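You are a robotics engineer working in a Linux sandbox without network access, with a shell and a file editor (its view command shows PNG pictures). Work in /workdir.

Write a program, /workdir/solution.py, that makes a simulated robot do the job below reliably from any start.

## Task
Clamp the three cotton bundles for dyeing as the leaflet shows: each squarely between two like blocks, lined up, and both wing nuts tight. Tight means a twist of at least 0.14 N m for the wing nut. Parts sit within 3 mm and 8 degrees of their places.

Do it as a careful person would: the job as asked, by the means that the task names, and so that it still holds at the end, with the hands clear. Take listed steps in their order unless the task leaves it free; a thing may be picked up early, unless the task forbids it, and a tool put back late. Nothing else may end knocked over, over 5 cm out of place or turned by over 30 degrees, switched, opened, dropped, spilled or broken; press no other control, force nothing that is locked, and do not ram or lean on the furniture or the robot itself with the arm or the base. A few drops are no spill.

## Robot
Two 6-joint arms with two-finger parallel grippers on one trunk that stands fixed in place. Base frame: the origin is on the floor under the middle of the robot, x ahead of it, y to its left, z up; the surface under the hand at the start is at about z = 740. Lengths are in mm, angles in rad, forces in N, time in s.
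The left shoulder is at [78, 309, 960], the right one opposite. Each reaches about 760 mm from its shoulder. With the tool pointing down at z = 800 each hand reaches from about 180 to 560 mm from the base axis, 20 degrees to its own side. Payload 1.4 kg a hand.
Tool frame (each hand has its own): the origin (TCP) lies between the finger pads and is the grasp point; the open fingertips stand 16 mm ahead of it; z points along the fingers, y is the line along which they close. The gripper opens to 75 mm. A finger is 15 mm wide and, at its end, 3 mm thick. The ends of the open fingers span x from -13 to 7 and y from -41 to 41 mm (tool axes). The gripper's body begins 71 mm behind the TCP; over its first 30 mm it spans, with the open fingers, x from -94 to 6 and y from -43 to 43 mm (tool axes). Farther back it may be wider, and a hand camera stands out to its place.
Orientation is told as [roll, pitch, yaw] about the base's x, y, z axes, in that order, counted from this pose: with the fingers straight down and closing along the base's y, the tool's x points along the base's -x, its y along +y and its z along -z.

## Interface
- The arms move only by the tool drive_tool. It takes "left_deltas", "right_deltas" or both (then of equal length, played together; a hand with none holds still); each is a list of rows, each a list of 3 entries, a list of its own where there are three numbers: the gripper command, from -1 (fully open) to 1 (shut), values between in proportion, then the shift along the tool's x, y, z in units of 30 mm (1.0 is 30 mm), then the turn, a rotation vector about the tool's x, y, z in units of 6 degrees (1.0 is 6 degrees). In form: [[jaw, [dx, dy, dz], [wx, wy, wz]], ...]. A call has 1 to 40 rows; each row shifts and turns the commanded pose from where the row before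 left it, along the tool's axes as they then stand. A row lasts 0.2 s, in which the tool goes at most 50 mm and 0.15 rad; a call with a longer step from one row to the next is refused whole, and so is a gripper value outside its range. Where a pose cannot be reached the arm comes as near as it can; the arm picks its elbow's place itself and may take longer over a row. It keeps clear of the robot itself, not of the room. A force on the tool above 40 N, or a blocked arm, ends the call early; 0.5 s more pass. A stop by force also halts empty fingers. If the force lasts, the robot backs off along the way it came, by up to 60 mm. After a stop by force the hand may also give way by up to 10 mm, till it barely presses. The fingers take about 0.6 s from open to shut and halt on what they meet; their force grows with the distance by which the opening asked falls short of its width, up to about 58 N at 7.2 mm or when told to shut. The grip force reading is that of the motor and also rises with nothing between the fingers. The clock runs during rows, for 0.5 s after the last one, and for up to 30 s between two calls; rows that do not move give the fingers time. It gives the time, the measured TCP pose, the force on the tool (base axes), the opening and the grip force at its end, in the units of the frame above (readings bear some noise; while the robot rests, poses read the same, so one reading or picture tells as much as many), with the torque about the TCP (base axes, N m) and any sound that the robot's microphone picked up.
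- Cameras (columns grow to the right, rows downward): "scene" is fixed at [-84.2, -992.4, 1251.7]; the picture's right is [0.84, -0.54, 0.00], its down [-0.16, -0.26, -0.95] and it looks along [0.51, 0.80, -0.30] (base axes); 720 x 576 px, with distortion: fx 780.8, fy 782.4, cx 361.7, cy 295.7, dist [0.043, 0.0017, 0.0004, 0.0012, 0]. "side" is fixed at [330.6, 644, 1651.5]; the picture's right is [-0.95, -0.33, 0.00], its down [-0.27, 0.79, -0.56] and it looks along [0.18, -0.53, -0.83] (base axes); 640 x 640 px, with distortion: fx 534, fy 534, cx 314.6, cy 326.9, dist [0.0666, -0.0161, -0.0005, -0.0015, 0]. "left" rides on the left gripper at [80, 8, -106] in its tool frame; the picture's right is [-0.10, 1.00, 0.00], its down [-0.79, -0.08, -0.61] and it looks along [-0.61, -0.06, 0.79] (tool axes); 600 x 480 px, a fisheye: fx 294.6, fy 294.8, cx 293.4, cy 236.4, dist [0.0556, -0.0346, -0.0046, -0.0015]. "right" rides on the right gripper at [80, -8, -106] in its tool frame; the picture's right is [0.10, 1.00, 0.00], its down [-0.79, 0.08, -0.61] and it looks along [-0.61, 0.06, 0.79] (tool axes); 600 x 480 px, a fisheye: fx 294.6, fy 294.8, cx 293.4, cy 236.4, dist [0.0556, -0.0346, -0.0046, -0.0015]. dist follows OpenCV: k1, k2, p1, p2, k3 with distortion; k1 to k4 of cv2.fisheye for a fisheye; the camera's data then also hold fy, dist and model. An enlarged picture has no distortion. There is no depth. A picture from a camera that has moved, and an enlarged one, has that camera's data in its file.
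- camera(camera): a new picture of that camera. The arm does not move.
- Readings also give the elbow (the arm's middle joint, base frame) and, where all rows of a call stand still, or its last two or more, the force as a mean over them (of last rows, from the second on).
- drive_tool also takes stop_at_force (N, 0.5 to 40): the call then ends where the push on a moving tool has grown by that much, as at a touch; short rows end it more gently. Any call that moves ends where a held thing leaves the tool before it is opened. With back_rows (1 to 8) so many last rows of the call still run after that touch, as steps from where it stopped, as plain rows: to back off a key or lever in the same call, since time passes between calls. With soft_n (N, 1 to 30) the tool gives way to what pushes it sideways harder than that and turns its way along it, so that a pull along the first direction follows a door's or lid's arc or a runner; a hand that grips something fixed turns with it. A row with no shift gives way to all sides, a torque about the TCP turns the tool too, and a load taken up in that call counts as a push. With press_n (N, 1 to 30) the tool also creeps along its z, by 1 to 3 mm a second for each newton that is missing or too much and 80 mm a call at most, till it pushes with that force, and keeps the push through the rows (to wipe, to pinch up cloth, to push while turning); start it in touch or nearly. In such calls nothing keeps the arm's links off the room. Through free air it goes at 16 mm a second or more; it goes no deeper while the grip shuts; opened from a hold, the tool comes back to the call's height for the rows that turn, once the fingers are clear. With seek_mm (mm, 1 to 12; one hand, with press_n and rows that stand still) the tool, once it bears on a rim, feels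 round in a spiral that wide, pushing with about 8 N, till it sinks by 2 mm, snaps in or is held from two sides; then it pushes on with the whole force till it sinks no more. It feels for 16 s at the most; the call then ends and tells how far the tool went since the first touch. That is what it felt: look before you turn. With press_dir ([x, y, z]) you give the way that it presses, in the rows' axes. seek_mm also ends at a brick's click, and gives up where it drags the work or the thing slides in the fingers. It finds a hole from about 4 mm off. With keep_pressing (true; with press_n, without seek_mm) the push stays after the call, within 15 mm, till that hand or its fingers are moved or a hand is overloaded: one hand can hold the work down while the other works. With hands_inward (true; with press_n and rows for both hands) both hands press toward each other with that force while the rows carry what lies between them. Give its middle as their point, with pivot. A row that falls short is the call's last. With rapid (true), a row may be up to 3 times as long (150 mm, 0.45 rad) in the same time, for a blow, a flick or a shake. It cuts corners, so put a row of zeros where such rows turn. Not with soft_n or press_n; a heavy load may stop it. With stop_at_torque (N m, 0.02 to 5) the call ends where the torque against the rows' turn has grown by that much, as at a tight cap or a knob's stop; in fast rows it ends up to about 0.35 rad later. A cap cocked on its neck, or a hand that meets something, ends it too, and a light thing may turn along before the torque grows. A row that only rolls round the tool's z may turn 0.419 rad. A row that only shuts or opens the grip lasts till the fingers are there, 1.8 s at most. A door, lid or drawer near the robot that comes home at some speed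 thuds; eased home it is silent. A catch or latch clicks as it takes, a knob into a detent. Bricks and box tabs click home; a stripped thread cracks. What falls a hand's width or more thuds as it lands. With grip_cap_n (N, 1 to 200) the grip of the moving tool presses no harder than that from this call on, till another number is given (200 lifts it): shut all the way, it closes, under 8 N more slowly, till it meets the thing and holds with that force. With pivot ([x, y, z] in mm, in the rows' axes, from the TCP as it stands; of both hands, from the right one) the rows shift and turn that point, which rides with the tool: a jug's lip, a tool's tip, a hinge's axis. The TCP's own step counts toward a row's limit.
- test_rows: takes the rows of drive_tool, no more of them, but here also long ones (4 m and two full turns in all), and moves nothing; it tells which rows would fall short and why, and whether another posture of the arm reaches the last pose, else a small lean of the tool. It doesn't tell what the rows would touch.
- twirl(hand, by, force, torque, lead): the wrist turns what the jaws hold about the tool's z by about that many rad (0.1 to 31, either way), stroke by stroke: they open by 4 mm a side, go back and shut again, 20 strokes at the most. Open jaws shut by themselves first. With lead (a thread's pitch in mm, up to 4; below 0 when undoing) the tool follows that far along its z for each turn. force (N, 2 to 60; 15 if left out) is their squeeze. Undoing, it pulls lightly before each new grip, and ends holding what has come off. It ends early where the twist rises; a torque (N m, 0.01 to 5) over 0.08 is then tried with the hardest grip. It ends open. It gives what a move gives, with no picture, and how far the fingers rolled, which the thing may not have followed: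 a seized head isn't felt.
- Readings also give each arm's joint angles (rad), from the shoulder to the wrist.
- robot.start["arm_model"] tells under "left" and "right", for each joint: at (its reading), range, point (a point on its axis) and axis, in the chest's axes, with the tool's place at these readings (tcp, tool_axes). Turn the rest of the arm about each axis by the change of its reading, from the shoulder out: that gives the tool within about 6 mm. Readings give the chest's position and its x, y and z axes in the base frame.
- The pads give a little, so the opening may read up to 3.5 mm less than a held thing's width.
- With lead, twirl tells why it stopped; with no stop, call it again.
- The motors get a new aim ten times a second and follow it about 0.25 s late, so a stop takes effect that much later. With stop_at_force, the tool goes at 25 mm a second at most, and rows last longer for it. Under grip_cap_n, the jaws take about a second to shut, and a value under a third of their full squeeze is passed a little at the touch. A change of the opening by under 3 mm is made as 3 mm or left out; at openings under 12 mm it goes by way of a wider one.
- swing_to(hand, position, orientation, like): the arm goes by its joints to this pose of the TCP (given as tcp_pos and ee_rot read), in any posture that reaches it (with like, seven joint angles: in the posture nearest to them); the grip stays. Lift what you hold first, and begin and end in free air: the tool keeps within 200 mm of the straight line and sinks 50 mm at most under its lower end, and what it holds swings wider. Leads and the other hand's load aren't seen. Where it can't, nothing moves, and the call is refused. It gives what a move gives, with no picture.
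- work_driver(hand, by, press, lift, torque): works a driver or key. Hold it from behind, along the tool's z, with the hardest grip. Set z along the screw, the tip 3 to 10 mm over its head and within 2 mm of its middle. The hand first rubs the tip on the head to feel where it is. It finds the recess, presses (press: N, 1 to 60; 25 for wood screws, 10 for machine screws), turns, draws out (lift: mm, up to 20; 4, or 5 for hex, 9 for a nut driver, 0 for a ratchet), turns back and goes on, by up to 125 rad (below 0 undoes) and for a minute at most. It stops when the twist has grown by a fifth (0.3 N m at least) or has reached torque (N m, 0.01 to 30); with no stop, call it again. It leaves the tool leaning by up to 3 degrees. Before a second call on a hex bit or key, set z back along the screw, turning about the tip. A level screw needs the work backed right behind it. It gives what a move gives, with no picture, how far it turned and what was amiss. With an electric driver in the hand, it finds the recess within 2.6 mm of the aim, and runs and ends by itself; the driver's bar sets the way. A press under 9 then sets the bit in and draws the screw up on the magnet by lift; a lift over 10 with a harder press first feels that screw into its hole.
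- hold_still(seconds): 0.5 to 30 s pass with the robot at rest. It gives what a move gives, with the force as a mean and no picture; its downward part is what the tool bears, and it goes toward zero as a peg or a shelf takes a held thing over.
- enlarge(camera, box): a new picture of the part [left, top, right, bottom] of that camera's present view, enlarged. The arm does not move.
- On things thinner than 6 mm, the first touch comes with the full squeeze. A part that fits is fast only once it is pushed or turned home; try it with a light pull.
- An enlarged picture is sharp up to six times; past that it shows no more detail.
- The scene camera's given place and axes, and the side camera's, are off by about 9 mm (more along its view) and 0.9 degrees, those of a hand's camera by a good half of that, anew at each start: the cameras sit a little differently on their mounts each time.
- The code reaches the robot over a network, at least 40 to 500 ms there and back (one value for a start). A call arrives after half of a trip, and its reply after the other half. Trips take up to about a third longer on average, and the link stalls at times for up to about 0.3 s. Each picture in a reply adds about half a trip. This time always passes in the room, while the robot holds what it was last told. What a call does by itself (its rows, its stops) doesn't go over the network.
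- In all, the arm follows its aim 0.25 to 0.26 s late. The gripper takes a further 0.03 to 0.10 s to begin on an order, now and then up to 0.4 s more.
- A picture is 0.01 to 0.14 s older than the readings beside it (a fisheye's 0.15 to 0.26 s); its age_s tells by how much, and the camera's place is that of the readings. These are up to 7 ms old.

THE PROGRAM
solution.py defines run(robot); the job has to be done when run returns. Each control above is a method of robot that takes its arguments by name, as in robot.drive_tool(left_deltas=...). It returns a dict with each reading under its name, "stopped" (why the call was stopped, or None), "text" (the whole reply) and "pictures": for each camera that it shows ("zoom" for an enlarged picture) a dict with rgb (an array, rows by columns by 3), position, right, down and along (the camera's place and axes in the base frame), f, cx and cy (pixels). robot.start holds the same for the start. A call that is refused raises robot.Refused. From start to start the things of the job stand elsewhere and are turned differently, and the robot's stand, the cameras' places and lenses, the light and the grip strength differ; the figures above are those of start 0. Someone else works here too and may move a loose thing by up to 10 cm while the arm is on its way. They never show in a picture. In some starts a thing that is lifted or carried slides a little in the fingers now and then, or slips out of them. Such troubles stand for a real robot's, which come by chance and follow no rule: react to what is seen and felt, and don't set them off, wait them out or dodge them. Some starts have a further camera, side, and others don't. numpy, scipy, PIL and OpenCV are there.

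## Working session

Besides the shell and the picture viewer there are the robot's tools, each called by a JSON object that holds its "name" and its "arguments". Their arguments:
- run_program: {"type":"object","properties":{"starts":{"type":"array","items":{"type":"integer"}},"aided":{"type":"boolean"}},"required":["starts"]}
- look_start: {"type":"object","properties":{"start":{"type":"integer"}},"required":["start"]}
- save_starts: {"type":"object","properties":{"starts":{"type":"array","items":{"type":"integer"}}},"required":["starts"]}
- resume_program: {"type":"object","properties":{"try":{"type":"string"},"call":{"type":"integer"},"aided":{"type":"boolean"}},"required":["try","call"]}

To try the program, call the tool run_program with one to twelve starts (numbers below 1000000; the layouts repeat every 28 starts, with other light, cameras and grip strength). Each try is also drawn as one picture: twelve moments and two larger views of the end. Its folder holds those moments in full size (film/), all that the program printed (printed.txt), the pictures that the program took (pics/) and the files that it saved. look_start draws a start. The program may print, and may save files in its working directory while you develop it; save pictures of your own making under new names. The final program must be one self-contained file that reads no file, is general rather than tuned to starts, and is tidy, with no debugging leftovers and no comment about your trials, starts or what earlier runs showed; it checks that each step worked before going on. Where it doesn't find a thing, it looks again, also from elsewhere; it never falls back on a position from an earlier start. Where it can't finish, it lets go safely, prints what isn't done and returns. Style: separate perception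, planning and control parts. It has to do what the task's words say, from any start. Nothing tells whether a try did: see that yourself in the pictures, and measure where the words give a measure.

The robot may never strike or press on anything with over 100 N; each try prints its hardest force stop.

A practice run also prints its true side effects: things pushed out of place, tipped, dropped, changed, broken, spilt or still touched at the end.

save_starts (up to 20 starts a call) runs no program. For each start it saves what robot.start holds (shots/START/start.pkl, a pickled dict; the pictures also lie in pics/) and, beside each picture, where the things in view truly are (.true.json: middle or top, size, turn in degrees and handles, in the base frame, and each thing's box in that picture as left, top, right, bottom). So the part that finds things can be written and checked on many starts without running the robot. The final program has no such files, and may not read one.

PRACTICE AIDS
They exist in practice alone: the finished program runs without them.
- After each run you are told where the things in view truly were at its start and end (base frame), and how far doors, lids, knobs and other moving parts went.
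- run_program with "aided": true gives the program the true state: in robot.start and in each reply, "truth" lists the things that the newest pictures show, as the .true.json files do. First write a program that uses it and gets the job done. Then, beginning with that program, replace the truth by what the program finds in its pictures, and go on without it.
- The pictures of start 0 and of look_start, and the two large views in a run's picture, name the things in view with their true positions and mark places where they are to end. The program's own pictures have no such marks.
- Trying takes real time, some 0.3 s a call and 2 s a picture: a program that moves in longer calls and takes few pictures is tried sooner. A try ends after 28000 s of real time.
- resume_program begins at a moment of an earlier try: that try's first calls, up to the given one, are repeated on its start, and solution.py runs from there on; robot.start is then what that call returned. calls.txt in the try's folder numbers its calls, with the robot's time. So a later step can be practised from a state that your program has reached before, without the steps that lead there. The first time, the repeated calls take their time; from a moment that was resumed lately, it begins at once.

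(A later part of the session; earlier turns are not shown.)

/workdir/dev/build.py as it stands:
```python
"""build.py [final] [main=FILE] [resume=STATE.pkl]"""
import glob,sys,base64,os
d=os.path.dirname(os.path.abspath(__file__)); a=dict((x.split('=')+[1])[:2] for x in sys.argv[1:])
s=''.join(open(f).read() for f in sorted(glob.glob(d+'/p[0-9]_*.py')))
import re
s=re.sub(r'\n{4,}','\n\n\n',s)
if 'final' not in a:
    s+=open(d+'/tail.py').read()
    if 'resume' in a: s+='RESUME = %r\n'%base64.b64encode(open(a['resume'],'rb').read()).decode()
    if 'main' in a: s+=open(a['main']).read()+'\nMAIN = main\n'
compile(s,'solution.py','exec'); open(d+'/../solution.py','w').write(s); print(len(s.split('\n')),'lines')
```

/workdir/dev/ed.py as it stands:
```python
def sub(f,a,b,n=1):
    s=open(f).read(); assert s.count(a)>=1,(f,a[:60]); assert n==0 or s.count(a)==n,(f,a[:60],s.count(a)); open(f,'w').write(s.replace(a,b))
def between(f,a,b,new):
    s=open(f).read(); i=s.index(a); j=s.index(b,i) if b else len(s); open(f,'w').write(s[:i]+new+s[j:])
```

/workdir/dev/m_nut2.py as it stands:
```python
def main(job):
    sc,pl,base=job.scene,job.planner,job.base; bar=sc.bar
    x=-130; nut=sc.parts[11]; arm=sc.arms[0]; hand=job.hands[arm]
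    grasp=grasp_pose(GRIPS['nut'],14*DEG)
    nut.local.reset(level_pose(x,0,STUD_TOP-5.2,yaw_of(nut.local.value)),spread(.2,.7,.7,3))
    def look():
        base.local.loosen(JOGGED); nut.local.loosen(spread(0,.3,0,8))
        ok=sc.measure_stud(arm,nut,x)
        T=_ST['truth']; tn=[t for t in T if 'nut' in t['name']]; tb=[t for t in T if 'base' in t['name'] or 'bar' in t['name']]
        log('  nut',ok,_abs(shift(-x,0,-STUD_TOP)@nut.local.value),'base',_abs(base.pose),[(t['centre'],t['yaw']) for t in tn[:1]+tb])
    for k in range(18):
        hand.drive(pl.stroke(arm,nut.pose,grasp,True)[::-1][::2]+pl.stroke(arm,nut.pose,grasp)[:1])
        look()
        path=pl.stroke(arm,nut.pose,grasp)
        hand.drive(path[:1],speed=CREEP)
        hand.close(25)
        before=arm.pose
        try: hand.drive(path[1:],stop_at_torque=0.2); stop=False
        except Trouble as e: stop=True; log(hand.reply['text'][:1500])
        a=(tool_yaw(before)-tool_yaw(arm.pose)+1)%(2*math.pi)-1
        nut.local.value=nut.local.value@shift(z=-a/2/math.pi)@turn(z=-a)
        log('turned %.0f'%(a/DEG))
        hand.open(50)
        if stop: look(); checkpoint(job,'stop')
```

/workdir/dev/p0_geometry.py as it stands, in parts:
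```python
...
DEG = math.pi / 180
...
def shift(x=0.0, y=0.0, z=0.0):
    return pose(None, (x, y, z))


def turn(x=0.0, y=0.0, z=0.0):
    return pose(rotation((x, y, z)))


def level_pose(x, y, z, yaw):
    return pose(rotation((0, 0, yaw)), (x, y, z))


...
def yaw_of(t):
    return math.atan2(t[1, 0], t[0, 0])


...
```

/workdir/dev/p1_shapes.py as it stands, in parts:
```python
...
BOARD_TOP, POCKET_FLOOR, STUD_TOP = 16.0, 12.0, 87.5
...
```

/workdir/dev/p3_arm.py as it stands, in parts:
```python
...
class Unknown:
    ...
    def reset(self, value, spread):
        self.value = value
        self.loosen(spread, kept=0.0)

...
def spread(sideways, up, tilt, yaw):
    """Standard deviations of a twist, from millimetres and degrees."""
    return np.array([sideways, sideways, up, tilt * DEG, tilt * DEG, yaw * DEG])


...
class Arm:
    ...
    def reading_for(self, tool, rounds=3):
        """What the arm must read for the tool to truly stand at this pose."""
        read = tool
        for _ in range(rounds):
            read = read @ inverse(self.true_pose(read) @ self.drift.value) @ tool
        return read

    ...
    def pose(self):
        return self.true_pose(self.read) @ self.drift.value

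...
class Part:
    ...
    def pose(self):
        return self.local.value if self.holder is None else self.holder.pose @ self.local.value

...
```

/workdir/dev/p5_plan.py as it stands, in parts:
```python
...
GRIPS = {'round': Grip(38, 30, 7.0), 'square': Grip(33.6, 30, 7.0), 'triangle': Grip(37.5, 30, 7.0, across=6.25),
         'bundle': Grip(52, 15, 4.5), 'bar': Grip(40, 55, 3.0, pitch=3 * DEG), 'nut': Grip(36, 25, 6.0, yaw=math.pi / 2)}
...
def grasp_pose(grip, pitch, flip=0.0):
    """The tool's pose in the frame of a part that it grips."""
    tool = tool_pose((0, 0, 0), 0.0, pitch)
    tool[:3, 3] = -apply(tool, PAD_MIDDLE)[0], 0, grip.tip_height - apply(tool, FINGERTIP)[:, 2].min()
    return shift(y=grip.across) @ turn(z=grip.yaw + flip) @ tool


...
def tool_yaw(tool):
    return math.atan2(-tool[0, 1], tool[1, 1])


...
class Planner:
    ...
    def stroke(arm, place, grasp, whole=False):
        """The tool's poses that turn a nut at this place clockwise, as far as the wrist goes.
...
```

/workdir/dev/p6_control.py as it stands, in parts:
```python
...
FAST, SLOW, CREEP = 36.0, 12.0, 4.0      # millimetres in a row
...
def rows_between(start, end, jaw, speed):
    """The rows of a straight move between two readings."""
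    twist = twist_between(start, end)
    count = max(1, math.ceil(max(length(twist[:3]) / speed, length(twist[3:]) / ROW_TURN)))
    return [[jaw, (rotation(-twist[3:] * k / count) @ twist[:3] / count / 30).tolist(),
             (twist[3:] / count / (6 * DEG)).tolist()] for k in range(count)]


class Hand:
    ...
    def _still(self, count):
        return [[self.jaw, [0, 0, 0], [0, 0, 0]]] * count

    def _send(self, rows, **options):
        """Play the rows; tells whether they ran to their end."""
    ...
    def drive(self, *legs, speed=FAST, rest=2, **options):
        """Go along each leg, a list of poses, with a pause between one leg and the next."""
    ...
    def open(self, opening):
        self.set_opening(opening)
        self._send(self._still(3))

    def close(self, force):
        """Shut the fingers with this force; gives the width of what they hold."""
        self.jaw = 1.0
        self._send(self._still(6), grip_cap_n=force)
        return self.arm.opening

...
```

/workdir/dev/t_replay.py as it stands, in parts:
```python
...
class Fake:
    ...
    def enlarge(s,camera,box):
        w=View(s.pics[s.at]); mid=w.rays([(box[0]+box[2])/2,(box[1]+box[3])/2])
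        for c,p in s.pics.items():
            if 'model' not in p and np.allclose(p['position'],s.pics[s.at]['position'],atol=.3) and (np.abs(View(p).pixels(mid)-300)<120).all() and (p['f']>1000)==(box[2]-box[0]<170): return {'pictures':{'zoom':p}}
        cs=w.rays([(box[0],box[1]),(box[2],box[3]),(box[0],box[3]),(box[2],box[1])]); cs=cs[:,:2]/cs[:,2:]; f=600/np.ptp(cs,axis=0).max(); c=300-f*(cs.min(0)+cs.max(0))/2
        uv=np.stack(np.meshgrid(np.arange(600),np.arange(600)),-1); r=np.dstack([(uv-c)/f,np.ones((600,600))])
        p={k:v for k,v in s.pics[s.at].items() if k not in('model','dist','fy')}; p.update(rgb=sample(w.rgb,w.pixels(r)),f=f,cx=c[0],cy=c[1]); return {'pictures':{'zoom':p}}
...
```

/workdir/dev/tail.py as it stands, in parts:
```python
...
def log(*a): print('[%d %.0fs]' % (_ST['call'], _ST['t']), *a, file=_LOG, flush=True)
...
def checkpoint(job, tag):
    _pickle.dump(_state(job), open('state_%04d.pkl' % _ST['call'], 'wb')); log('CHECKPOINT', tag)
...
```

```bash
cd /workdir/dev; grep -E "stop_at|turned|  nut " ../runs/027_start5/log.txt | cut -c1-250 | sed 's/drive_tool left//; s/{.stop_at_torque.: 0.2}//' | head -70; grep -A28 -m1 "time:" ../runs/027_start5/log.txt | cut -c1-300
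```

```text
[361 639s]   nut True (-0.0 -0.1 -5.3 yaw 105.4 tilt 0.5) base (357.8 118.3 740.8 yaw -114.8 tilt 0.3) [([416.0, 236.0, 832.0], 170.0), ([360.0, 119.0, 784.0], -115.0), ([359.0, 118.0, 810.0], 65.0)]
[364 651s]  29  [416.4, 240.4, 842.6] F [-1.76, 0.41, 0.05] T [0.03, 0.01, 0.02] w 34.7 21.6 
[364 651s] turned 181
[367 660s]   nut True (-0.0 -0.3 -5.8 yaw -74.9 tilt 0.6) base (357.8 118.5 740.8 yaw -114.8 tilt 0.3) [([416.0, 237.0, 831.0], -11.0), ([360.0, 119.0, 784.0], -115.0), ([359.0, 119.0, 810.0], 65.0)]
[370 671s]  29  [417.0, 240.8, 843.0] F [-2.45, 0.66, 0.17] T [0.1, -0.01, 0.04] w 34.7 20.9 
[370 671s] turned 181
[373 680s]   nut True (-0.0 -0.3 -6.4 yaw 104.8 tilt 0.7) base (357.9 118.7 740.8 yaw -114.8 tilt 0.3) [([416.0, 237.0, 831.0], 169.0), ([361.0, 119.0, 784.0], -115.0), ([360.0, 119.0, 810.0], 65.0)]
[376 692s]  29  [416.5, 241.1, 841.8] F [-2.11, 0.61, -0.15] T [0.02, -0.04, 0.02] w 34.7 22.2 
[376 692s] turned 180
[379 700s]   nut True (-0.0 -0.4 -6.8 yaw -74.4 tilt 0.7) base (357.9 118.9 740.8 yaw -114.8 tilt 0.3) [([416.0, 237.0, 830.0], -10.0), ([360.0, 119.0, 784.0], -115.0), ([360.0, 119.0, 810.0], 65.0)]
[382 712s]  29  [416.7, 241.8, 842.1] F [0.0, -0.14, -0.15] T [0.06, 0.12, 0.05] w 34.7 21.1 
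[382 712s] turned 180
[385 720s]   nut True (-0.0 -0.4 -7.4 yaw 105.3 tilt 0.7) base (357.9 118.8 740.8 yaw -114.8 tilt 0.3) [([416.0, 237.0, 830.0], 170.0), ([360.0, 119.0, 784.0], -115.0), ([360.0, 119.0, 810.0], 65.0)]
[388 732s]  29  [416.4, 240.3, 841.2] F [-1.33, -0.05, 2.37] T [0.03, 0.16, 0.03] w 34.7 21.2 
[388 732s] turned 180
[391 740s]   nut True (-0.0 -0.4 -8.0 yaw -75.1 tilt 0.8) base (357.8 119.0 740.8 yaw -114.9 tilt 0.3) [([416.0, 237.0, 829.0], -11.0), ([360.0, 119.0, 784.0], -115.0), ([360.0, 119.0, 810.0], 65.0)]
[394 752s]  29  [416.6, 240.2, 840.1] F [-1.79, 0.39, 0.1] T [-0.04, 0.0, 0.02] w 34.7 22.1 
[394 752s] turned 180
[397 761s]   nut True (-0.0 -0.5 -8.7 yaw 105.6 tilt 0.8) base (357.9 119.1 740.8 yaw -114.9 tilt 0.3) [([416.0, 237.0, 829.0], 170.0), ([360.0, 119.0, 784.0], -115.0), ([360.0, 119.0, 810.0], 65.0)]
[400 772s]  29  [416.6, 240.7, 839.4] F [-1.89, 0.4, -0.05] T [0.0, 0.01, 0.04] w 34.7 22.2 
[400 772s] turned 180
[403 781s]   nut True (-0.0 -0.5 -9.2 yaw -74.0 tilt 0.8) base (357.9 119.4 740.8 yaw -114.9 tilt 0.3) [([416.0, 237.0, 828.0], -10.0), ([360.0, 119.0, 784.0], -115.0), ([360.0, 119.0, 810.0], 65.0)]
[406 793s]  29  [416.2, 241.7, 839.6] F [-0.02, -0.41, 0.1] T [0.03, 0.15, 0.04] w 34.7 22.3 
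[406 793s] turned 181
[409 801s]   nut True (-0.0 -0.5 -9.8 yaw 105.3 tilt 0.8) base (357.9 119.7 740.8 yaw -114.7 tilt 0.3) [([415.0, 237.0, 828.0], 169.0), ([360.0, 120.0, 784.0], -115.0), ([359.0, 119.0, 810.0], 65.0)]
[412 813s]  29  [415.9, 242.1, 839.0] F [-1.65, -0.06, 0.24] T [0.05, -0.03, 0.08] w 34.7 21.2 
[412 813s] turned 180
[415 821s]   nut True (-0.0 -0.5 -10.3 yaw -75.0 tilt 0.9) base (357.7 119.9 740.8 yaw -114.6 tilt 0.3) [([415.0, 238.0, 827.0], -11.0), ([360.0, 120.0, 784.0], -115.0), ([359.0, 119.0, 810.0], 65.0)]
[418 833s]  29  [415.6, 240.0, 838.5] F [-1.78, 0.29, 0.17] T [-0.01, -0.07, 0.05] w 34.7 21.2 
[418 833s] turned 180
[421 841s]   nut True (0.0 -0.5 -10.8 yaw 105.1 tilt 0.9) base (357.6 119.8 740.8 yaw -114.6 tilt 0.3) [([415.0, 238.0, 827.0], 170.0), ([360.0, 120.0, 784.0], -115.0), ([359.0, 119.0, 810.0], 65.0)]
[424 853s]  29  [415.3, 241.4, 837.4] F [-2.4, 0.06, 0.38] T [0.02, 0.01, 0.03] w 34.7 22.4 
[424 853s] turned 180
[427 862s]   nut True (-0.0 -0.5 -11.1 yaw -74.5 tilt 0.9) base (357.5 120.1 740.8 yaw -114.5 tilt 0.3) [([414.0, 238.0, 826.0], -10.0), ([360.0, 120.0, 784.0], -115.0), ([359.0, 120.0, 810.0], 65.0)]
[430 869s]  29  [411.2, 235.7, 838.0] F [-0.9, 0.5, -0.2] T [-0.06, 0.02, -0.18] w 34.7 21.2 stopped in row 7 (left hand): the torque grew by the amount asked; the commanded pose is now the measured one stopped i
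[430 869s] turned 37
[432 871s]   nut True (-0.0 -0.5 -11.1 yaw -111.5 tilt 0.8) base (357.7 120.3 740.7 yaw -114.5 tilt 0.4) [([415.0, 238.0, 826.0], -45.0), ([360.0, 120.0, 784.0], -115.0), ([359.0, 120.0, 810.0], 65.0)]
[435 884s]   nut True (-0.0 -0.5 -11.0 yaw -109.4 tilt 0.8) base (357.8 120.3 740.7 yaw -114.5 tilt 0.3) [([415.0, 238.0, 826.0], -45.0), ([360.0, 120.0, 784.0], -115.0), ([359.0, 120.0, 810.0], 65.0)]
[438 890s]  24  [412.2, 236.6, 838.3] F [0.8, 0.7, 0.0] T [0.05, 0.03, -0.18] w 34.7 21.6 stopped in row 3 (left hand): the torque grew by the amount asked; the commanded pose is now the measured one stopped in r
[438 890s] turned 4
[440 892s]   nut True (-0.0 -0.5 -11.0 yaw -114.1 tilt 0.8) base (357.5 120.1 740.7 yaw -114.5 tilt 0.4) [([414.0, 238.0, 826.0], -49.0), ([360.0, 120.0, 784.0], -115.0), ([359.0, 120.0, 810.0], 65.0)]
[443 905s]   nut True (-0.0 -0.5 -11.0 yaw -113.3 tilt 0.7) base (357.5 120.0 740.7 yaw -114.6 tilt 0.4) [([414.0, 238.0, 826.0], -49.0), ([360.0, 120.0, 784.0], -115.0), ([359.0, 120.0, 810.0], 65.0)]
[446 912s]  23  [411.7, 236.0, 837.9] F [-0.9, 0.4, -0.8] T [0.02, 0.01, -0.24] w 34.7 23.0 stopped in row 2 (left hand): the torque grew by the amount asked; the commanded pose is now the measured one stopped in
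[446 912s] turned 3
[448 914s]   nut True (-0.0 -0.5 -11.0 yaw -115.1 tilt 0.7) base (357.5 120.1 740.7 yaw -114.5 tilt 0.4) [([414.0, 238.0, 826.0], -51.0), ([360.0, 120.0, 784.0], -115.0), ([359.0, 120.0, 810.0], 65.0)]
[451 927s]   nut True (-0.0 -0.5 -10.9 yaw -115.1 tilt 0.7) base (357.7 120.6 740.7 yaw -114.4 tilt 0.4) [([414.0, 238.0, 826.0], -51.0), ([360.0, 120.0, 784.0], -115.0), ([359.0, 120.0, 810.0], 65.0)]
[454 933s]  23  [412.0, 236.4, 838.1] F [-0.6, 0.5, 0.4] T [0.03, 0.02, -0.18] w 34.7 20.9 stopped in row 3 (left hand): the torque grew by the amount asked; the commanded pose is now the measured one stopped in 
[454 933s] turned 3
[456 935s]   nut True (-0.0 -0.5 -10.9 yaw -117.1 tilt 0.7) base (357.5 120.2 740.7 yaw -114.4 tilt 0.4) [([414.0, 238.0, 826.0], -51.0), ([360.0, 120.0, 784.0], -115.0), ([359.0, 120.0, 810.0], 65.0)]
[459 948s]   nut True (-0.0 -0.5 -10.9 yaw -115.1 tilt 0.7) base (357.5 120.5 740.7 yaw -114.5 tilt 0.4) [([414.0, 238.0, 826.0], -51.0), ([360.0, 120.0, 784.0], -115.0), ([359.0, 120.0, 810.0], 65.0)]
[462 954s]  23  [412.2, 236.4, 838.5] F [0.9, 0.4, -0.5] T [0.05, 0.02, -0.2] w 34.7 21.6 stopped in row 3 (left hand): the torque grew by the amount asked; the commanded pose is now the measured one stopped in r
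[462 954s] turned 4
[464 956s]   nut True (-0.0 -0.5 -10.9 yaw -116.9 tilt 0.7) base (357.8 120.3 740.7 yaw -114.5 tilt 0.4) [([415.0, 238.0, 826.0], -51.0), ([360.0, 120.0, 784.0], -115.0), ([359.0, 120.0, 810.0], 65.0)]
[467 968s]   nut True (-0.0 -0.5 -11.0 yaw -114.9 tilt 0.7) base (357.8 120.2 740.7 yaw -114.5 tilt 0.4) [([415.0, 238.0, 826.0], -51.0), ([360.0, 120.0, 784.0], -115.0), ([359.0, 120.0, 810.0], 65.0)]
[470 975s]  23  [412.6, 235.9, 837.9] F [-1.7, -0.2, 0.0] T [0.02, 0.02, -0.22] w 34.7 21.1 stopped in row 3 (left hand): the torque grew by the amount asked; the commanded pose is now the measured one stopped in
[470 975s] turned 3
[472 976s]   nut True (-0.0 -0.5 -11.0 yaw -116.1 tilt 0.7) base (357.5 119.8 740.7 yaw -114.5 tilt 0.4) [([415.0, 238.0, 826.0], -51.0), ([360.0, 120.0, 784.0], -115.0), ([359.0, 120.0, 810.0], 65.0)]
[475 990s]   nut True (-0.0 -0.5 -11.0 yaw -114.6 tilt 0.6) base (357.6 120.0 740.7 yaw -114.6 tilt 0.4) [([415.0, 238.0, 826.0], -51.0), ([360.0, 120.0, 784.0], -115.0), ([359.0, 120.0, 810.0], 65.0)]
[478 996s]  23  [412.9, 235.7, 838.3] F [-0.8, 0.5, 0.5] T [0.01, -0.04, -0.23] w 34.7 21.9 stopped in row 3 (left hand): the torque grew by the amount asked; the commanded pose is now the measured one stopped in
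[478 996s] turned 3
[480 998s]   nut True (-0.1 -0.5 -10.8 yaw -116.2 tilt 0.6) base (357.7 119.9 740.7 yaw -114.6 tilt 0.4) [([415.0, 238.0, 826.0], -51.0), ([360.0, 120.0, 784.0], -115.0), ([359.0, 120.0, 810.0], 65.0)]
[430 869s] time: 869.3
left_tcp_pos: [411.2, 235.7, 838.0]
left_ee_rot: [0.007, -0.213, 0.757]
left_force: [-0.9, 0.5, -0.2]
left_wrist_torque: [-0.06, 0.02, -0.18]
left_grip_width: 34.7
left_gripper_force: 21.2
left_joint angles: [0.166, 0.429, 0.0, 1.862, 0.726, 1.745, 0.913]
left_elbow: [188.0, 278.9, 1200.1]
right_tcp_pos: [310.3, -418.3, 940.9]
right_ee_rot: [-0.058, -0.255, -0.344]
right_force: [-0.9, -0.6, 0.3]
right_wrist_torque: [-0.01, 0.03, -0.03]
right_grip_width: 74.5
right_gripper_force: 0.1
right_joint angles: [-0.407, -0.042, 0.0, 2.009, 0.916, 1.613, -0.061]
right_elbow: [68.0, -304.0, 1224.1]
left joints allow a turn about the tool's z of: [3.142, -1.047]
chest position: [-0.0, -0.0, 960.1]
chest axes: [[1.0, 0.0, 0.0], [0.0, 1.0, 0.0], [0.0, 0.0, 1.0]]
stopped in row 7 (left hand): the torque grew by the amount asked; the commanded pose is now the measured one
[430 869s] turned 37
[431 871s] drive_tool left 3  [411.3, 235.5, 838.0] F [-0.34, 0.21, -0.26] T [-0.03, -0.03, -0.01] w 49.9 0.0 
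[432 871s]   measure #36 bar 9 OK sup 0.86 shown 0.13 d 126 (0.8 -0.3 -0.7|0.5 -0.1 0.1) onbase est (0.7 -0.6 63.9 yaw -179.9 tilt 0.0) true (0.4 -0.9 64.0 yaw 180.0 tilt 0.0) 0
[432 871s]   measure #37 base 10 FAIL sup 0.00 shown 0.01 d 184 (0.0 0.0 0.0|0.0 0.0 0.0) 
[432 871s]   measure #38 nut 11 OK sup 0.77 shown 1.00 d 141 (0.1 0.1 0.3|-0.5 0.1 -0.4) onbase est (-130.0 -0.5 76.4 yaw -111.5 tilt 0.8) true (-130.2 -0.0 77.0 yaw 70.0 tilt 0.0) 0
[432 871s]   nut True (-0.0 -0.5 -11.1 yaw -111.5 tilt 0.8) base (357.7 120.3 740.7 yaw -114.5 tilt 0.4) [([415.0, 238.0, 826.0], -45.0), ([360.0, 120.0, 784.0], -115.0), ([359.0, 120.0, 810.0], 65.0)]
[432 871s] CHECKPOINT stop
[433 881s] drive_tool left 40  [412.1, 237.0, 837.3] F [1.2, -0.5, -0.3] T [-0.02, -0.01, 0.0] w 49.9 0.1 
```

```bash
cd /workdir/dev; export OMP_NUM_THREADS=1 OPENBLAS_NUM_THREADS=1; python - <<'E'
from ed import *
sub('m_nut2.py',"    nut.local.reset(level_pose(x,0,STUD_TOP-5.2,yaw_of(nut.local.value)),spread(.2,.7,.7,3))\n","")
sub('m_nut2.py',"for k in range(18):","for k in (.25,.3,.35,.4,.5,.7):")
sub('m_nut2.py',"pl.stroke(arm,nut.pose,grasp,True)[::-1][::2]+","")
sub('m_nut2.py',"hand.drive(path[1:],stop_at_torque=0.2)","hand.drive(path[1:4],stop_at_torque=k)")
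sub('m_nut2.py',"; log(hand.reply['text'][:1500])","")
sub('m_nut2.py',"        a=(tool_yaw","        log('  nut held',hand.reply['left_wrist_torque'],hand.reply['text'].split('chest axes')[1][70:].replace('\\n','|'))\n        a=(tool_yaw")
sub('m_nut2.py',"        if stop: look(); checkpoint(job,'stop')","        look()")
E
python build.py main=m_nut2.py resume=../runs/027_start5/state_0480.pkl
```

```text
1919 lines
```

{"name": "resume_program", "arguments": {"try": "027_start5", "call": 480, "aided": true}}

```text
start 5: the program ran to its end; ended at 1067 s after 42 calls; force stops 0; side effects: none; picture: runs/028_start5/film.png
truly, at the start (base frame, mm): dye clamp base middle [361.0, 117.0, 784.0], turned -116.0 degrees; round resist block middle [311.0, 328.0, 748.0], turned -59.0 degrees; round resist block middle [478.0, 478.0, 748.0], turned -82.0 degrees; folded cotton bundle middle [477.0, -81.0, 750.0], turned -86.0 degrees; square resist block middle [288.0, 395.0, 748.0], turned -84.0 degrees; square resist block middle [401.0, 486.0, 748.0], turned -80.0 degrees; folded cotton bundle middle [392.0, -142.0, 750.0], turned -109.0 degrees; triangle resist block middle [323.0, 502.0, 748.0], turned 93.0 degrees; triangle resist block middle [374.0, 329.0, 748.0], turned -84.0 degrees; folded cotton bundle middle [535.0, -304.0, 750.0], turned -95.0 degrees; clamp bar middle [531.0, 146.0, 746.0], turned 99.0 degrees; wing nut middle [324.0, -123.0, 750.0], turned -108.0 degrees; wing nut middle [415.0, -236.0, 750.0], turned -37.0 degrees
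truly, at the end (base frame, mm): dye clamp base middle [360.0, 120.0, 784.0], turned -115.0 degrees; round resist block middle [391.0, 188.0, 796.0], turned -115.0 degrees; folded cotton bundle middle [328.0, 49.0, 778.0], turned -25.0 degrees; square resist block middle [358.0, 120.0, 796.0], turned 156.0 degrees; folded cotton bundle middle [392.0, 187.0, 778.0], turned -25.0 degrees; triangle resist block middle [323.0, 58.0, 796.0], turned 5.0 degrees; triangle resist block middle [329.0, 50.0, 760.0], turned -115.0 degrees; folded cotton bundle middle [360.0, 117.0, 778.0], turned -25.0 degrees; clamp bar middle [359.0, 120.0, 810.0], turned 65.0 degrees; wing nut middle [415.0, 238.0, 826.0], turned -51.0 degrees; wing nut middle [415.0, -236.0, 750.0], turned -37.0 degrees; centre medallion middle [355.0, -715.0, 744.0], turned -90.0 degrees; dye clamp leaflet middle [773.0, 137.0, 873.0], turned -85.0 degrees; red fabric petal middle [301.0, -815.0, 746.0], turned -88.0 degrees
calls 522 sim 1066.6 cpu 9 missing []
```

```bash
cd /workdir/dev; grep -E "stop_at|turned|  nut " ../runs/028_start5/log.txt | cut -c1-250 | sed 's/drive_tool left//' | head -70
```

```text
[482 1000s]   nut True (-0.1 -0.5 -10.8 yaw -116.3 tilt 0.6) base (357.4 119.6 740.7 yaw -114.7 tilt 0.4) [([415.0, 238.0, 826.0], -51.0), ([360.0, 120.0, 784.0], -115.0), ([359.0, 120.0, 810.0], 65.0)]
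[485 1006s]  5 {'stop_at_torque': 0.25} [412.4, 235.6, 837.9] F [-1.1, 0.5, -0.6] T [-0.04, -0.02, -0.25] w 34.7 22.3 stopped in row 3 (left hand): the torque grew by the amount asked; the commanded pose is now the measured one stopped
[485 1006s]   nut held [-0.04, -0.02, -0.25]  (left hand): the torque grew by the amount asked; the commanded pose is now the measured one
[485 1006s] turned 5
[487 1008s]   nut True (-0.1 -0.5 -10.8 yaw -113.6 tilt 0.6) base (357.2 119.6 740.7 yaw -114.6 tilt 0.4) [([415.0, 238.0, 826.0], -48.0), ([360.0, 120.0, 784.0], -115.0), ([359.0, 120.0, 810.0], 65.0)]
[489 1010s]   nut True (-0.1 -0.5 -10.9 yaw -111.9 tilt 0.6) base (357.4 119.8 740.6 yaw -114.5 tilt 0.4) [([415.0, 238.0, 826.0], -48.0), ([360.0, 120.0, 784.0], -115.0), ([359.0, 120.0, 810.0], 65.0)]
[492 1018s]  5 {'stop_at_torque': 0.3} [413.0, 235.8, 838.3] F [1.61, -0.36, 2.41] T [0.01, 0.0, 0.05] w 34.3 22.6 
[492 1018s]   nut held [0.01, 0.0, 0.05] 
[492 1018s] turned 19
[494 1019s]   nut True (-0.1 -0.5 -10.7 yaw -116.9 tilt 0.6) base (357.2 119.5 740.7 yaw -114.6 tilt 0.4) [([415.0, 238.0, 826.0], -52.0), ([360.0, 120.0, 784.0], -115.0), ([359.0, 120.0, 810.0], 65.0)]
[496 1022s]   nut True (-0.1 -0.4 -10.7 yaw -117.5 tilt 0.6) base (357.2 119.5 740.6 yaw -114.6 tilt 0.4) [([415.0, 238.0, 826.0], -52.0), ([360.0, 120.0, 784.0], -115.0), ([359.0, 120.0, 810.0], 65.0)]
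[499 1029s]  5 {'stop_at_torque': 0.35} [412.5, 236.2, 838.4] F [1.56, -0.12, 1.37] T [0.01, 0.0, 0.01] w 33.5 22.6 
[499 1029s]   nut held [0.01, 0.0, 0.01] 
[499 1029s] turned 19
[501 1031s]   nut True (-0.1 -0.4 -10.7 yaw -116.3 tilt 0.6) base (357.3 119.8 740.6 yaw -114.5 tilt 0.5) [([415.0, 238.0, 826.0], -52.0), ([360.0, 120.0, 784.0], -115.0), ([359.0, 120.0, 810.0], 65.0)]
[503 1034s]   nut True (-0.1 -0.4 -10.7 yaw -117.3 tilt 0.6) base (357.6 119.7 740.6 yaw -114.5 tilt 0.5) [([415.0, 238.0, 826.0], -52.0), ([360.0, 120.0, 784.0], -115.0), ([359.0, 120.0, 810.0], 65.0)]
[506 1041s]  5 {'stop_at_torque': 0.4} [412.7, 236.6, 838.3] F [1.16, -0.27, 0.07] T [0.0, -0.05, 0.07] w 33.5 23.5 
[506 1041s]   nut held [0.0, -0.05, 0.07] 
[506 1041s] turned 19
[508 1042s]   nut True (-0.1 -0.4 -10.7 yaw -116.7 tilt 0.6) base (357.4 119.5 740.6 yaw -114.5 tilt 0.5) [([415.0, 238.0, 826.0], -51.0), ([360.0, 120.0, 784.0], -115.0), ([359.0, 120.0, 810.0], 65.0)]
[510 1045s]   nut True (-0.1 -0.4 -10.8 yaw -115.3 tilt 0.6) base (357.2 120.0 740.5 yaw -114.4 tilt 0.5) [([415.0, 238.0, 826.0], -51.0), ([360.0, 120.0, 784.0], -115.0), ([359.0, 120.0, 810.0], 65.0)]
[513 1053s]  5 {'stop_at_torque': 0.5} [413.2, 236.5, 837.7] F [-0.12, -0.07, 0.4] T [-0.01, -0.03, 0.07] w 33.9 23.6 
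[513 1053s]   nut held [-0.01, -0.03, 0.07] 
[513 1053s] turned 19
[515 1055s]   nut True (-0.1 -0.4 -10.8 yaw -116.2 tilt 0.6) base (357.1 119.7 740.5 yaw -114.4 tilt 0.5) [([415.0, 238.0, 826.0], -51.0), ([360.0, 120.0, 784.0], -115.0), ([359.0, 120.0, 810.0], 65.0)]
[517 1058s]   nut True (-0.1 -0.4 -10.8 yaw -115.0 tilt 0.6) base (357.1 119.6 740.5 yaw -114.5 tilt 0.5) [([415.0, 238.0, 826.0], -51.0), ([360.0, 120.0, 784.0], -115.0), ([359.0, 120.0, 810.0], 65.0)]
[520 1065s]  5 {'stop_at_torque': 0.7} [412.9, 236.1, 838.2] F [0.42, 0.4, 0.06] T [-0.06, 0.0, 0.02] w 33.9 22.3 
[520 1065s]   nut held [-0.06, 0.0, 0.02] 
[520 1065s] turned 20
[522 1067s]   nut True (-0.1 -0.4 -10.8 yaw -116.4 tilt 0.6) base (357.2 119.9 740.5 yaw -114.4 tilt 0.5) [([415.0, 238.0, 826.0], -51.0), ([360.0, 120.0, 784.0], -115.0), ([359.0, 120.0, 810.0], 65.0)]
```

```bash
cd /workdir/dev; export OMP_NUM_THREADS=1 OPENBLAS_NUM_THREADS=1; cat > m_nut3.py <<'E'
def main(job):
    sc,pl,base=job.scene,job.planner,job.base; bar=sc.bar; robot=sc.robot
    x=-130; nut=sc.parts[11]; arm=sc.arms[0]; hand=job.hands[arm]
    grasp=grasp_pose(GRIPS['nut'],14*DEG)
    def tr(tag):
        r=hand.reply; robot.enlarge(camera='left',box=[250,200,350,300]); T=_ST['truth']
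        log('  nut',tag,'hand %.1f'%(tool_yaw(arm.pose)/DEG),r['left_wrist_torque'][2],r['left_grip_width'],[t['yaw'] for t in T if 'nut' in t['name'] or 'bar' in t['name']],r['stopped'] is not None)
    def roll(a,step,**k):
        n=max(1,round(abs(a)/step)); t0=arm.read; c=arm.reading_for(arm.pose)[:3,3]-arm.pose[:3,3]+nut.position
        rows=[]; at=t0
        for i in range(1,n+1):
            t=shift(*c)@turn(z=a*DEG*i/n)@shift(*-c)@t0; rows+=rows_between(at,t,1.0,FAST); at=t
        hand._send(rows+hand._still(2),**k)
    hand.drive(pl.stroke(arm,nut.pose,grasp)[:1]); hand.close(45); tr('closed')
    roll(40,4); tr('loosened')
    for i in range(16): roll(-3,1.5); tr('step')
    roll(50,4); tr('loosened')
    roll(-70,7,stop_at_torque=.2); tr('fast'); hand._send(hand._still(4)); tr('still')
    roll(40,4); tr('loosened')
    roll(-55,1.5,stop_at_torque=.2); tr('slow'); hand._send(hand._still(4)); tr('still')
    hand.open(50); tr('open')
E
python build.py main=m_nut3.py resume=../runs/027_start5/state_0480.pkl
```

```text
1916 lines
```

{"name": "resume_program", "arguments": {"try": "027_start5", "call": 480, "aided": true}}

```text
start 5: the program ran to its end; ended at 1064 s after 51 calls; force stops 0; side effects: none; picture: runs/029_start5/film.png
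truly, at the start (base frame, mm): dye clamp base middle [361.0, 117.0, 784.0], turned -116.0 degrees; round resist block middle [311.0, 328.0, 748.0], turned -59.0 degrees; round resist block middle [478.0, 478.0, 748.0], turned -82.0 degrees; folded cotton bundle middle [477.0, -81.0, 750.0], turned -86.0 degrees; square resist block middle [288.0, 395.0, 748.0], turned -84.0 degrees; square resist block middle [401.0, 486.0, 748.0], turned -80.0 degrees; folded cotton bundle middle [392.0, -142.0, 750.0], turned -109.0 degrees; triangle resist block middle [323.0, 502.0, 748.0], turned 93.0 degrees; triangle resist block middle [374.0, 329.0, 748.0], turned -84.0 degrees; folded cotton bundle middle [535.0, -304.0, 750.0], turned -95.0 degrees; clamp bar middle [531.0, 146.0, 746.0], turned 99.0 degrees; wing nut middle [324.0, -123.0, 750.0], turned -108.0 degrees; wing nut middle [415.0, -236.0, 750.0], turned -37.0 degrees
truly, at the end (base frame, mm): dye clamp base middle [353.0, 125.0, 784.0], turned -119.0 degrees; round resist block middle [389.0, 191.0, 796.0], turned -119.0 degrees; folded cotton bundle middle [317.0, 56.0, 778.0], turned -29.0 degrees; square resist block middle [350.0, 125.0, 796.0], turned 152.0 degrees; folded cotton bundle middle [390.0, 189.0, 778.0], turned -30.0 degrees; triangle resist block middle [312.0, 65.0, 796.0], turned 1.0 degrees; triangle resist block middle [317.0, 56.0, 760.0], turned -119.0 degrees; folded cotton bundle middle [353.0, 122.0, 778.0], turned -29.0 degrees; clamp bar middle [352.0, 124.0, 810.0], turned 61.0 degrees; wing nut middle [416.0, 238.0, 826.0], turned -46.0 degrees; wing nut middle [415.0, -236.0, 750.0], turned -37.0 degrees; centre medallion middle [355.0, -715.0, 744.0], turned -90.0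 degrees; dye clamp leaflet middle [773.0, 137.0, 873.0], turned -85.0 degrees; red fabric petal middle [301.0, -815.0, 746.0], turned -88.0 degrees
calls 531 sim 1063.4 cpu 1 missing []
```

```bash
cd /workdir/dev; grep -E "  nut |sound|heard|crack" ../runs/029_start5/log.txt | cut -c1-250 | sed 's/drive_tool left//' | head -70
```

```text
[483 1002s]   nut closed hand 40.1 0.01 34.7 [65.0, -51.0, -37.0] False
[485 1006s]   nut loosened hand 79.4 -0.01 34.7 [65.0, -11.0, -37.0] False
[487 1008s]   nut step hand 77.2 0.04 34.7 [65.0, -13.0, -37.0] False
[489 1010s]   nut step hand 74.4 0.03 34.7 [65.0, -16.0, -37.0] False
[491 1012s]   nut step hand 71.4 0.03 34.7 [65.0, -19.0, -37.0] False
[493 1014s]   nut step hand 68.1 0.07 34.7 [65.0, -22.0, -37.0] False
[495 1015s]   nut step hand 65.4 0.04 34.7 [65.0, -25.0, -37.0] False
[497 1017s]   nut step hand 62.6 0.06 34.7 [65.0, -28.0, -37.0] False
[499 1019s]   nut step hand 59.7 0.1 34.7 [65.0, -31.0, -37.0] False
[501 1021s]   nut step hand 56.8 0.1 34.7 [65.0, -34.0, -37.0] False
[503 1023s]   nut step hand 53.7 0.11 34.7 [65.0, -37.0, -37.0] False
[505 1025s]   nut step hand 51.2 0.19 34.7 [65.0, -39.0, -37.0] False
[507 1027s]   nut step hand 48.5 0.19 34.7 [65.0, -42.0, -37.0] False
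[509 1029s]   nut step hand 45.5 0.19 34.7 [65.0, -45.0, -37.0] False
[511 1031s]   nut step hand 42.4 0.26 34.7 [65.0, -48.0, -37.0] False
[513 1033s]   nut step hand 39.4 0.22 34.7 [65.0, -51.0, -37.0] False
[515 1035s]   nut step hand 36.8 0.24 34.7 [63.0, -54.0, -37.0] False
[517 1037s]   nut step hand 34.1 0.31 34.7 [61.0, -56.0, -37.0] False
[519 1041s]   nut loosened hand 81.4 -0.04 34.7 [62.0, -9.0, -37.0] False
[521 1044s]   nut fast hand 43.0 -0.23 34.7 [61.0, -48.0, -37.0] True
[523 1046s]   nut still hand 42.9 -0.11 34.7 [61.0, -48.0, -37.0] False
[525 1049s]   nut loosened hand 83.3 -0.03 34.7 [62.0, -7.0, -37.0] False
[527 1060s]   nut slow hand 44.1 -0.03 34.7 [61.0, -46.0, -37.0] True
[529 1062s]   nut still hand 44.1 0.0 34.7 [61.0, -46.0, -37.0] False
[531 1063s]   nut open hand 44.1 0.01 49.5 [61.0, -46.0, -37.0] False
```

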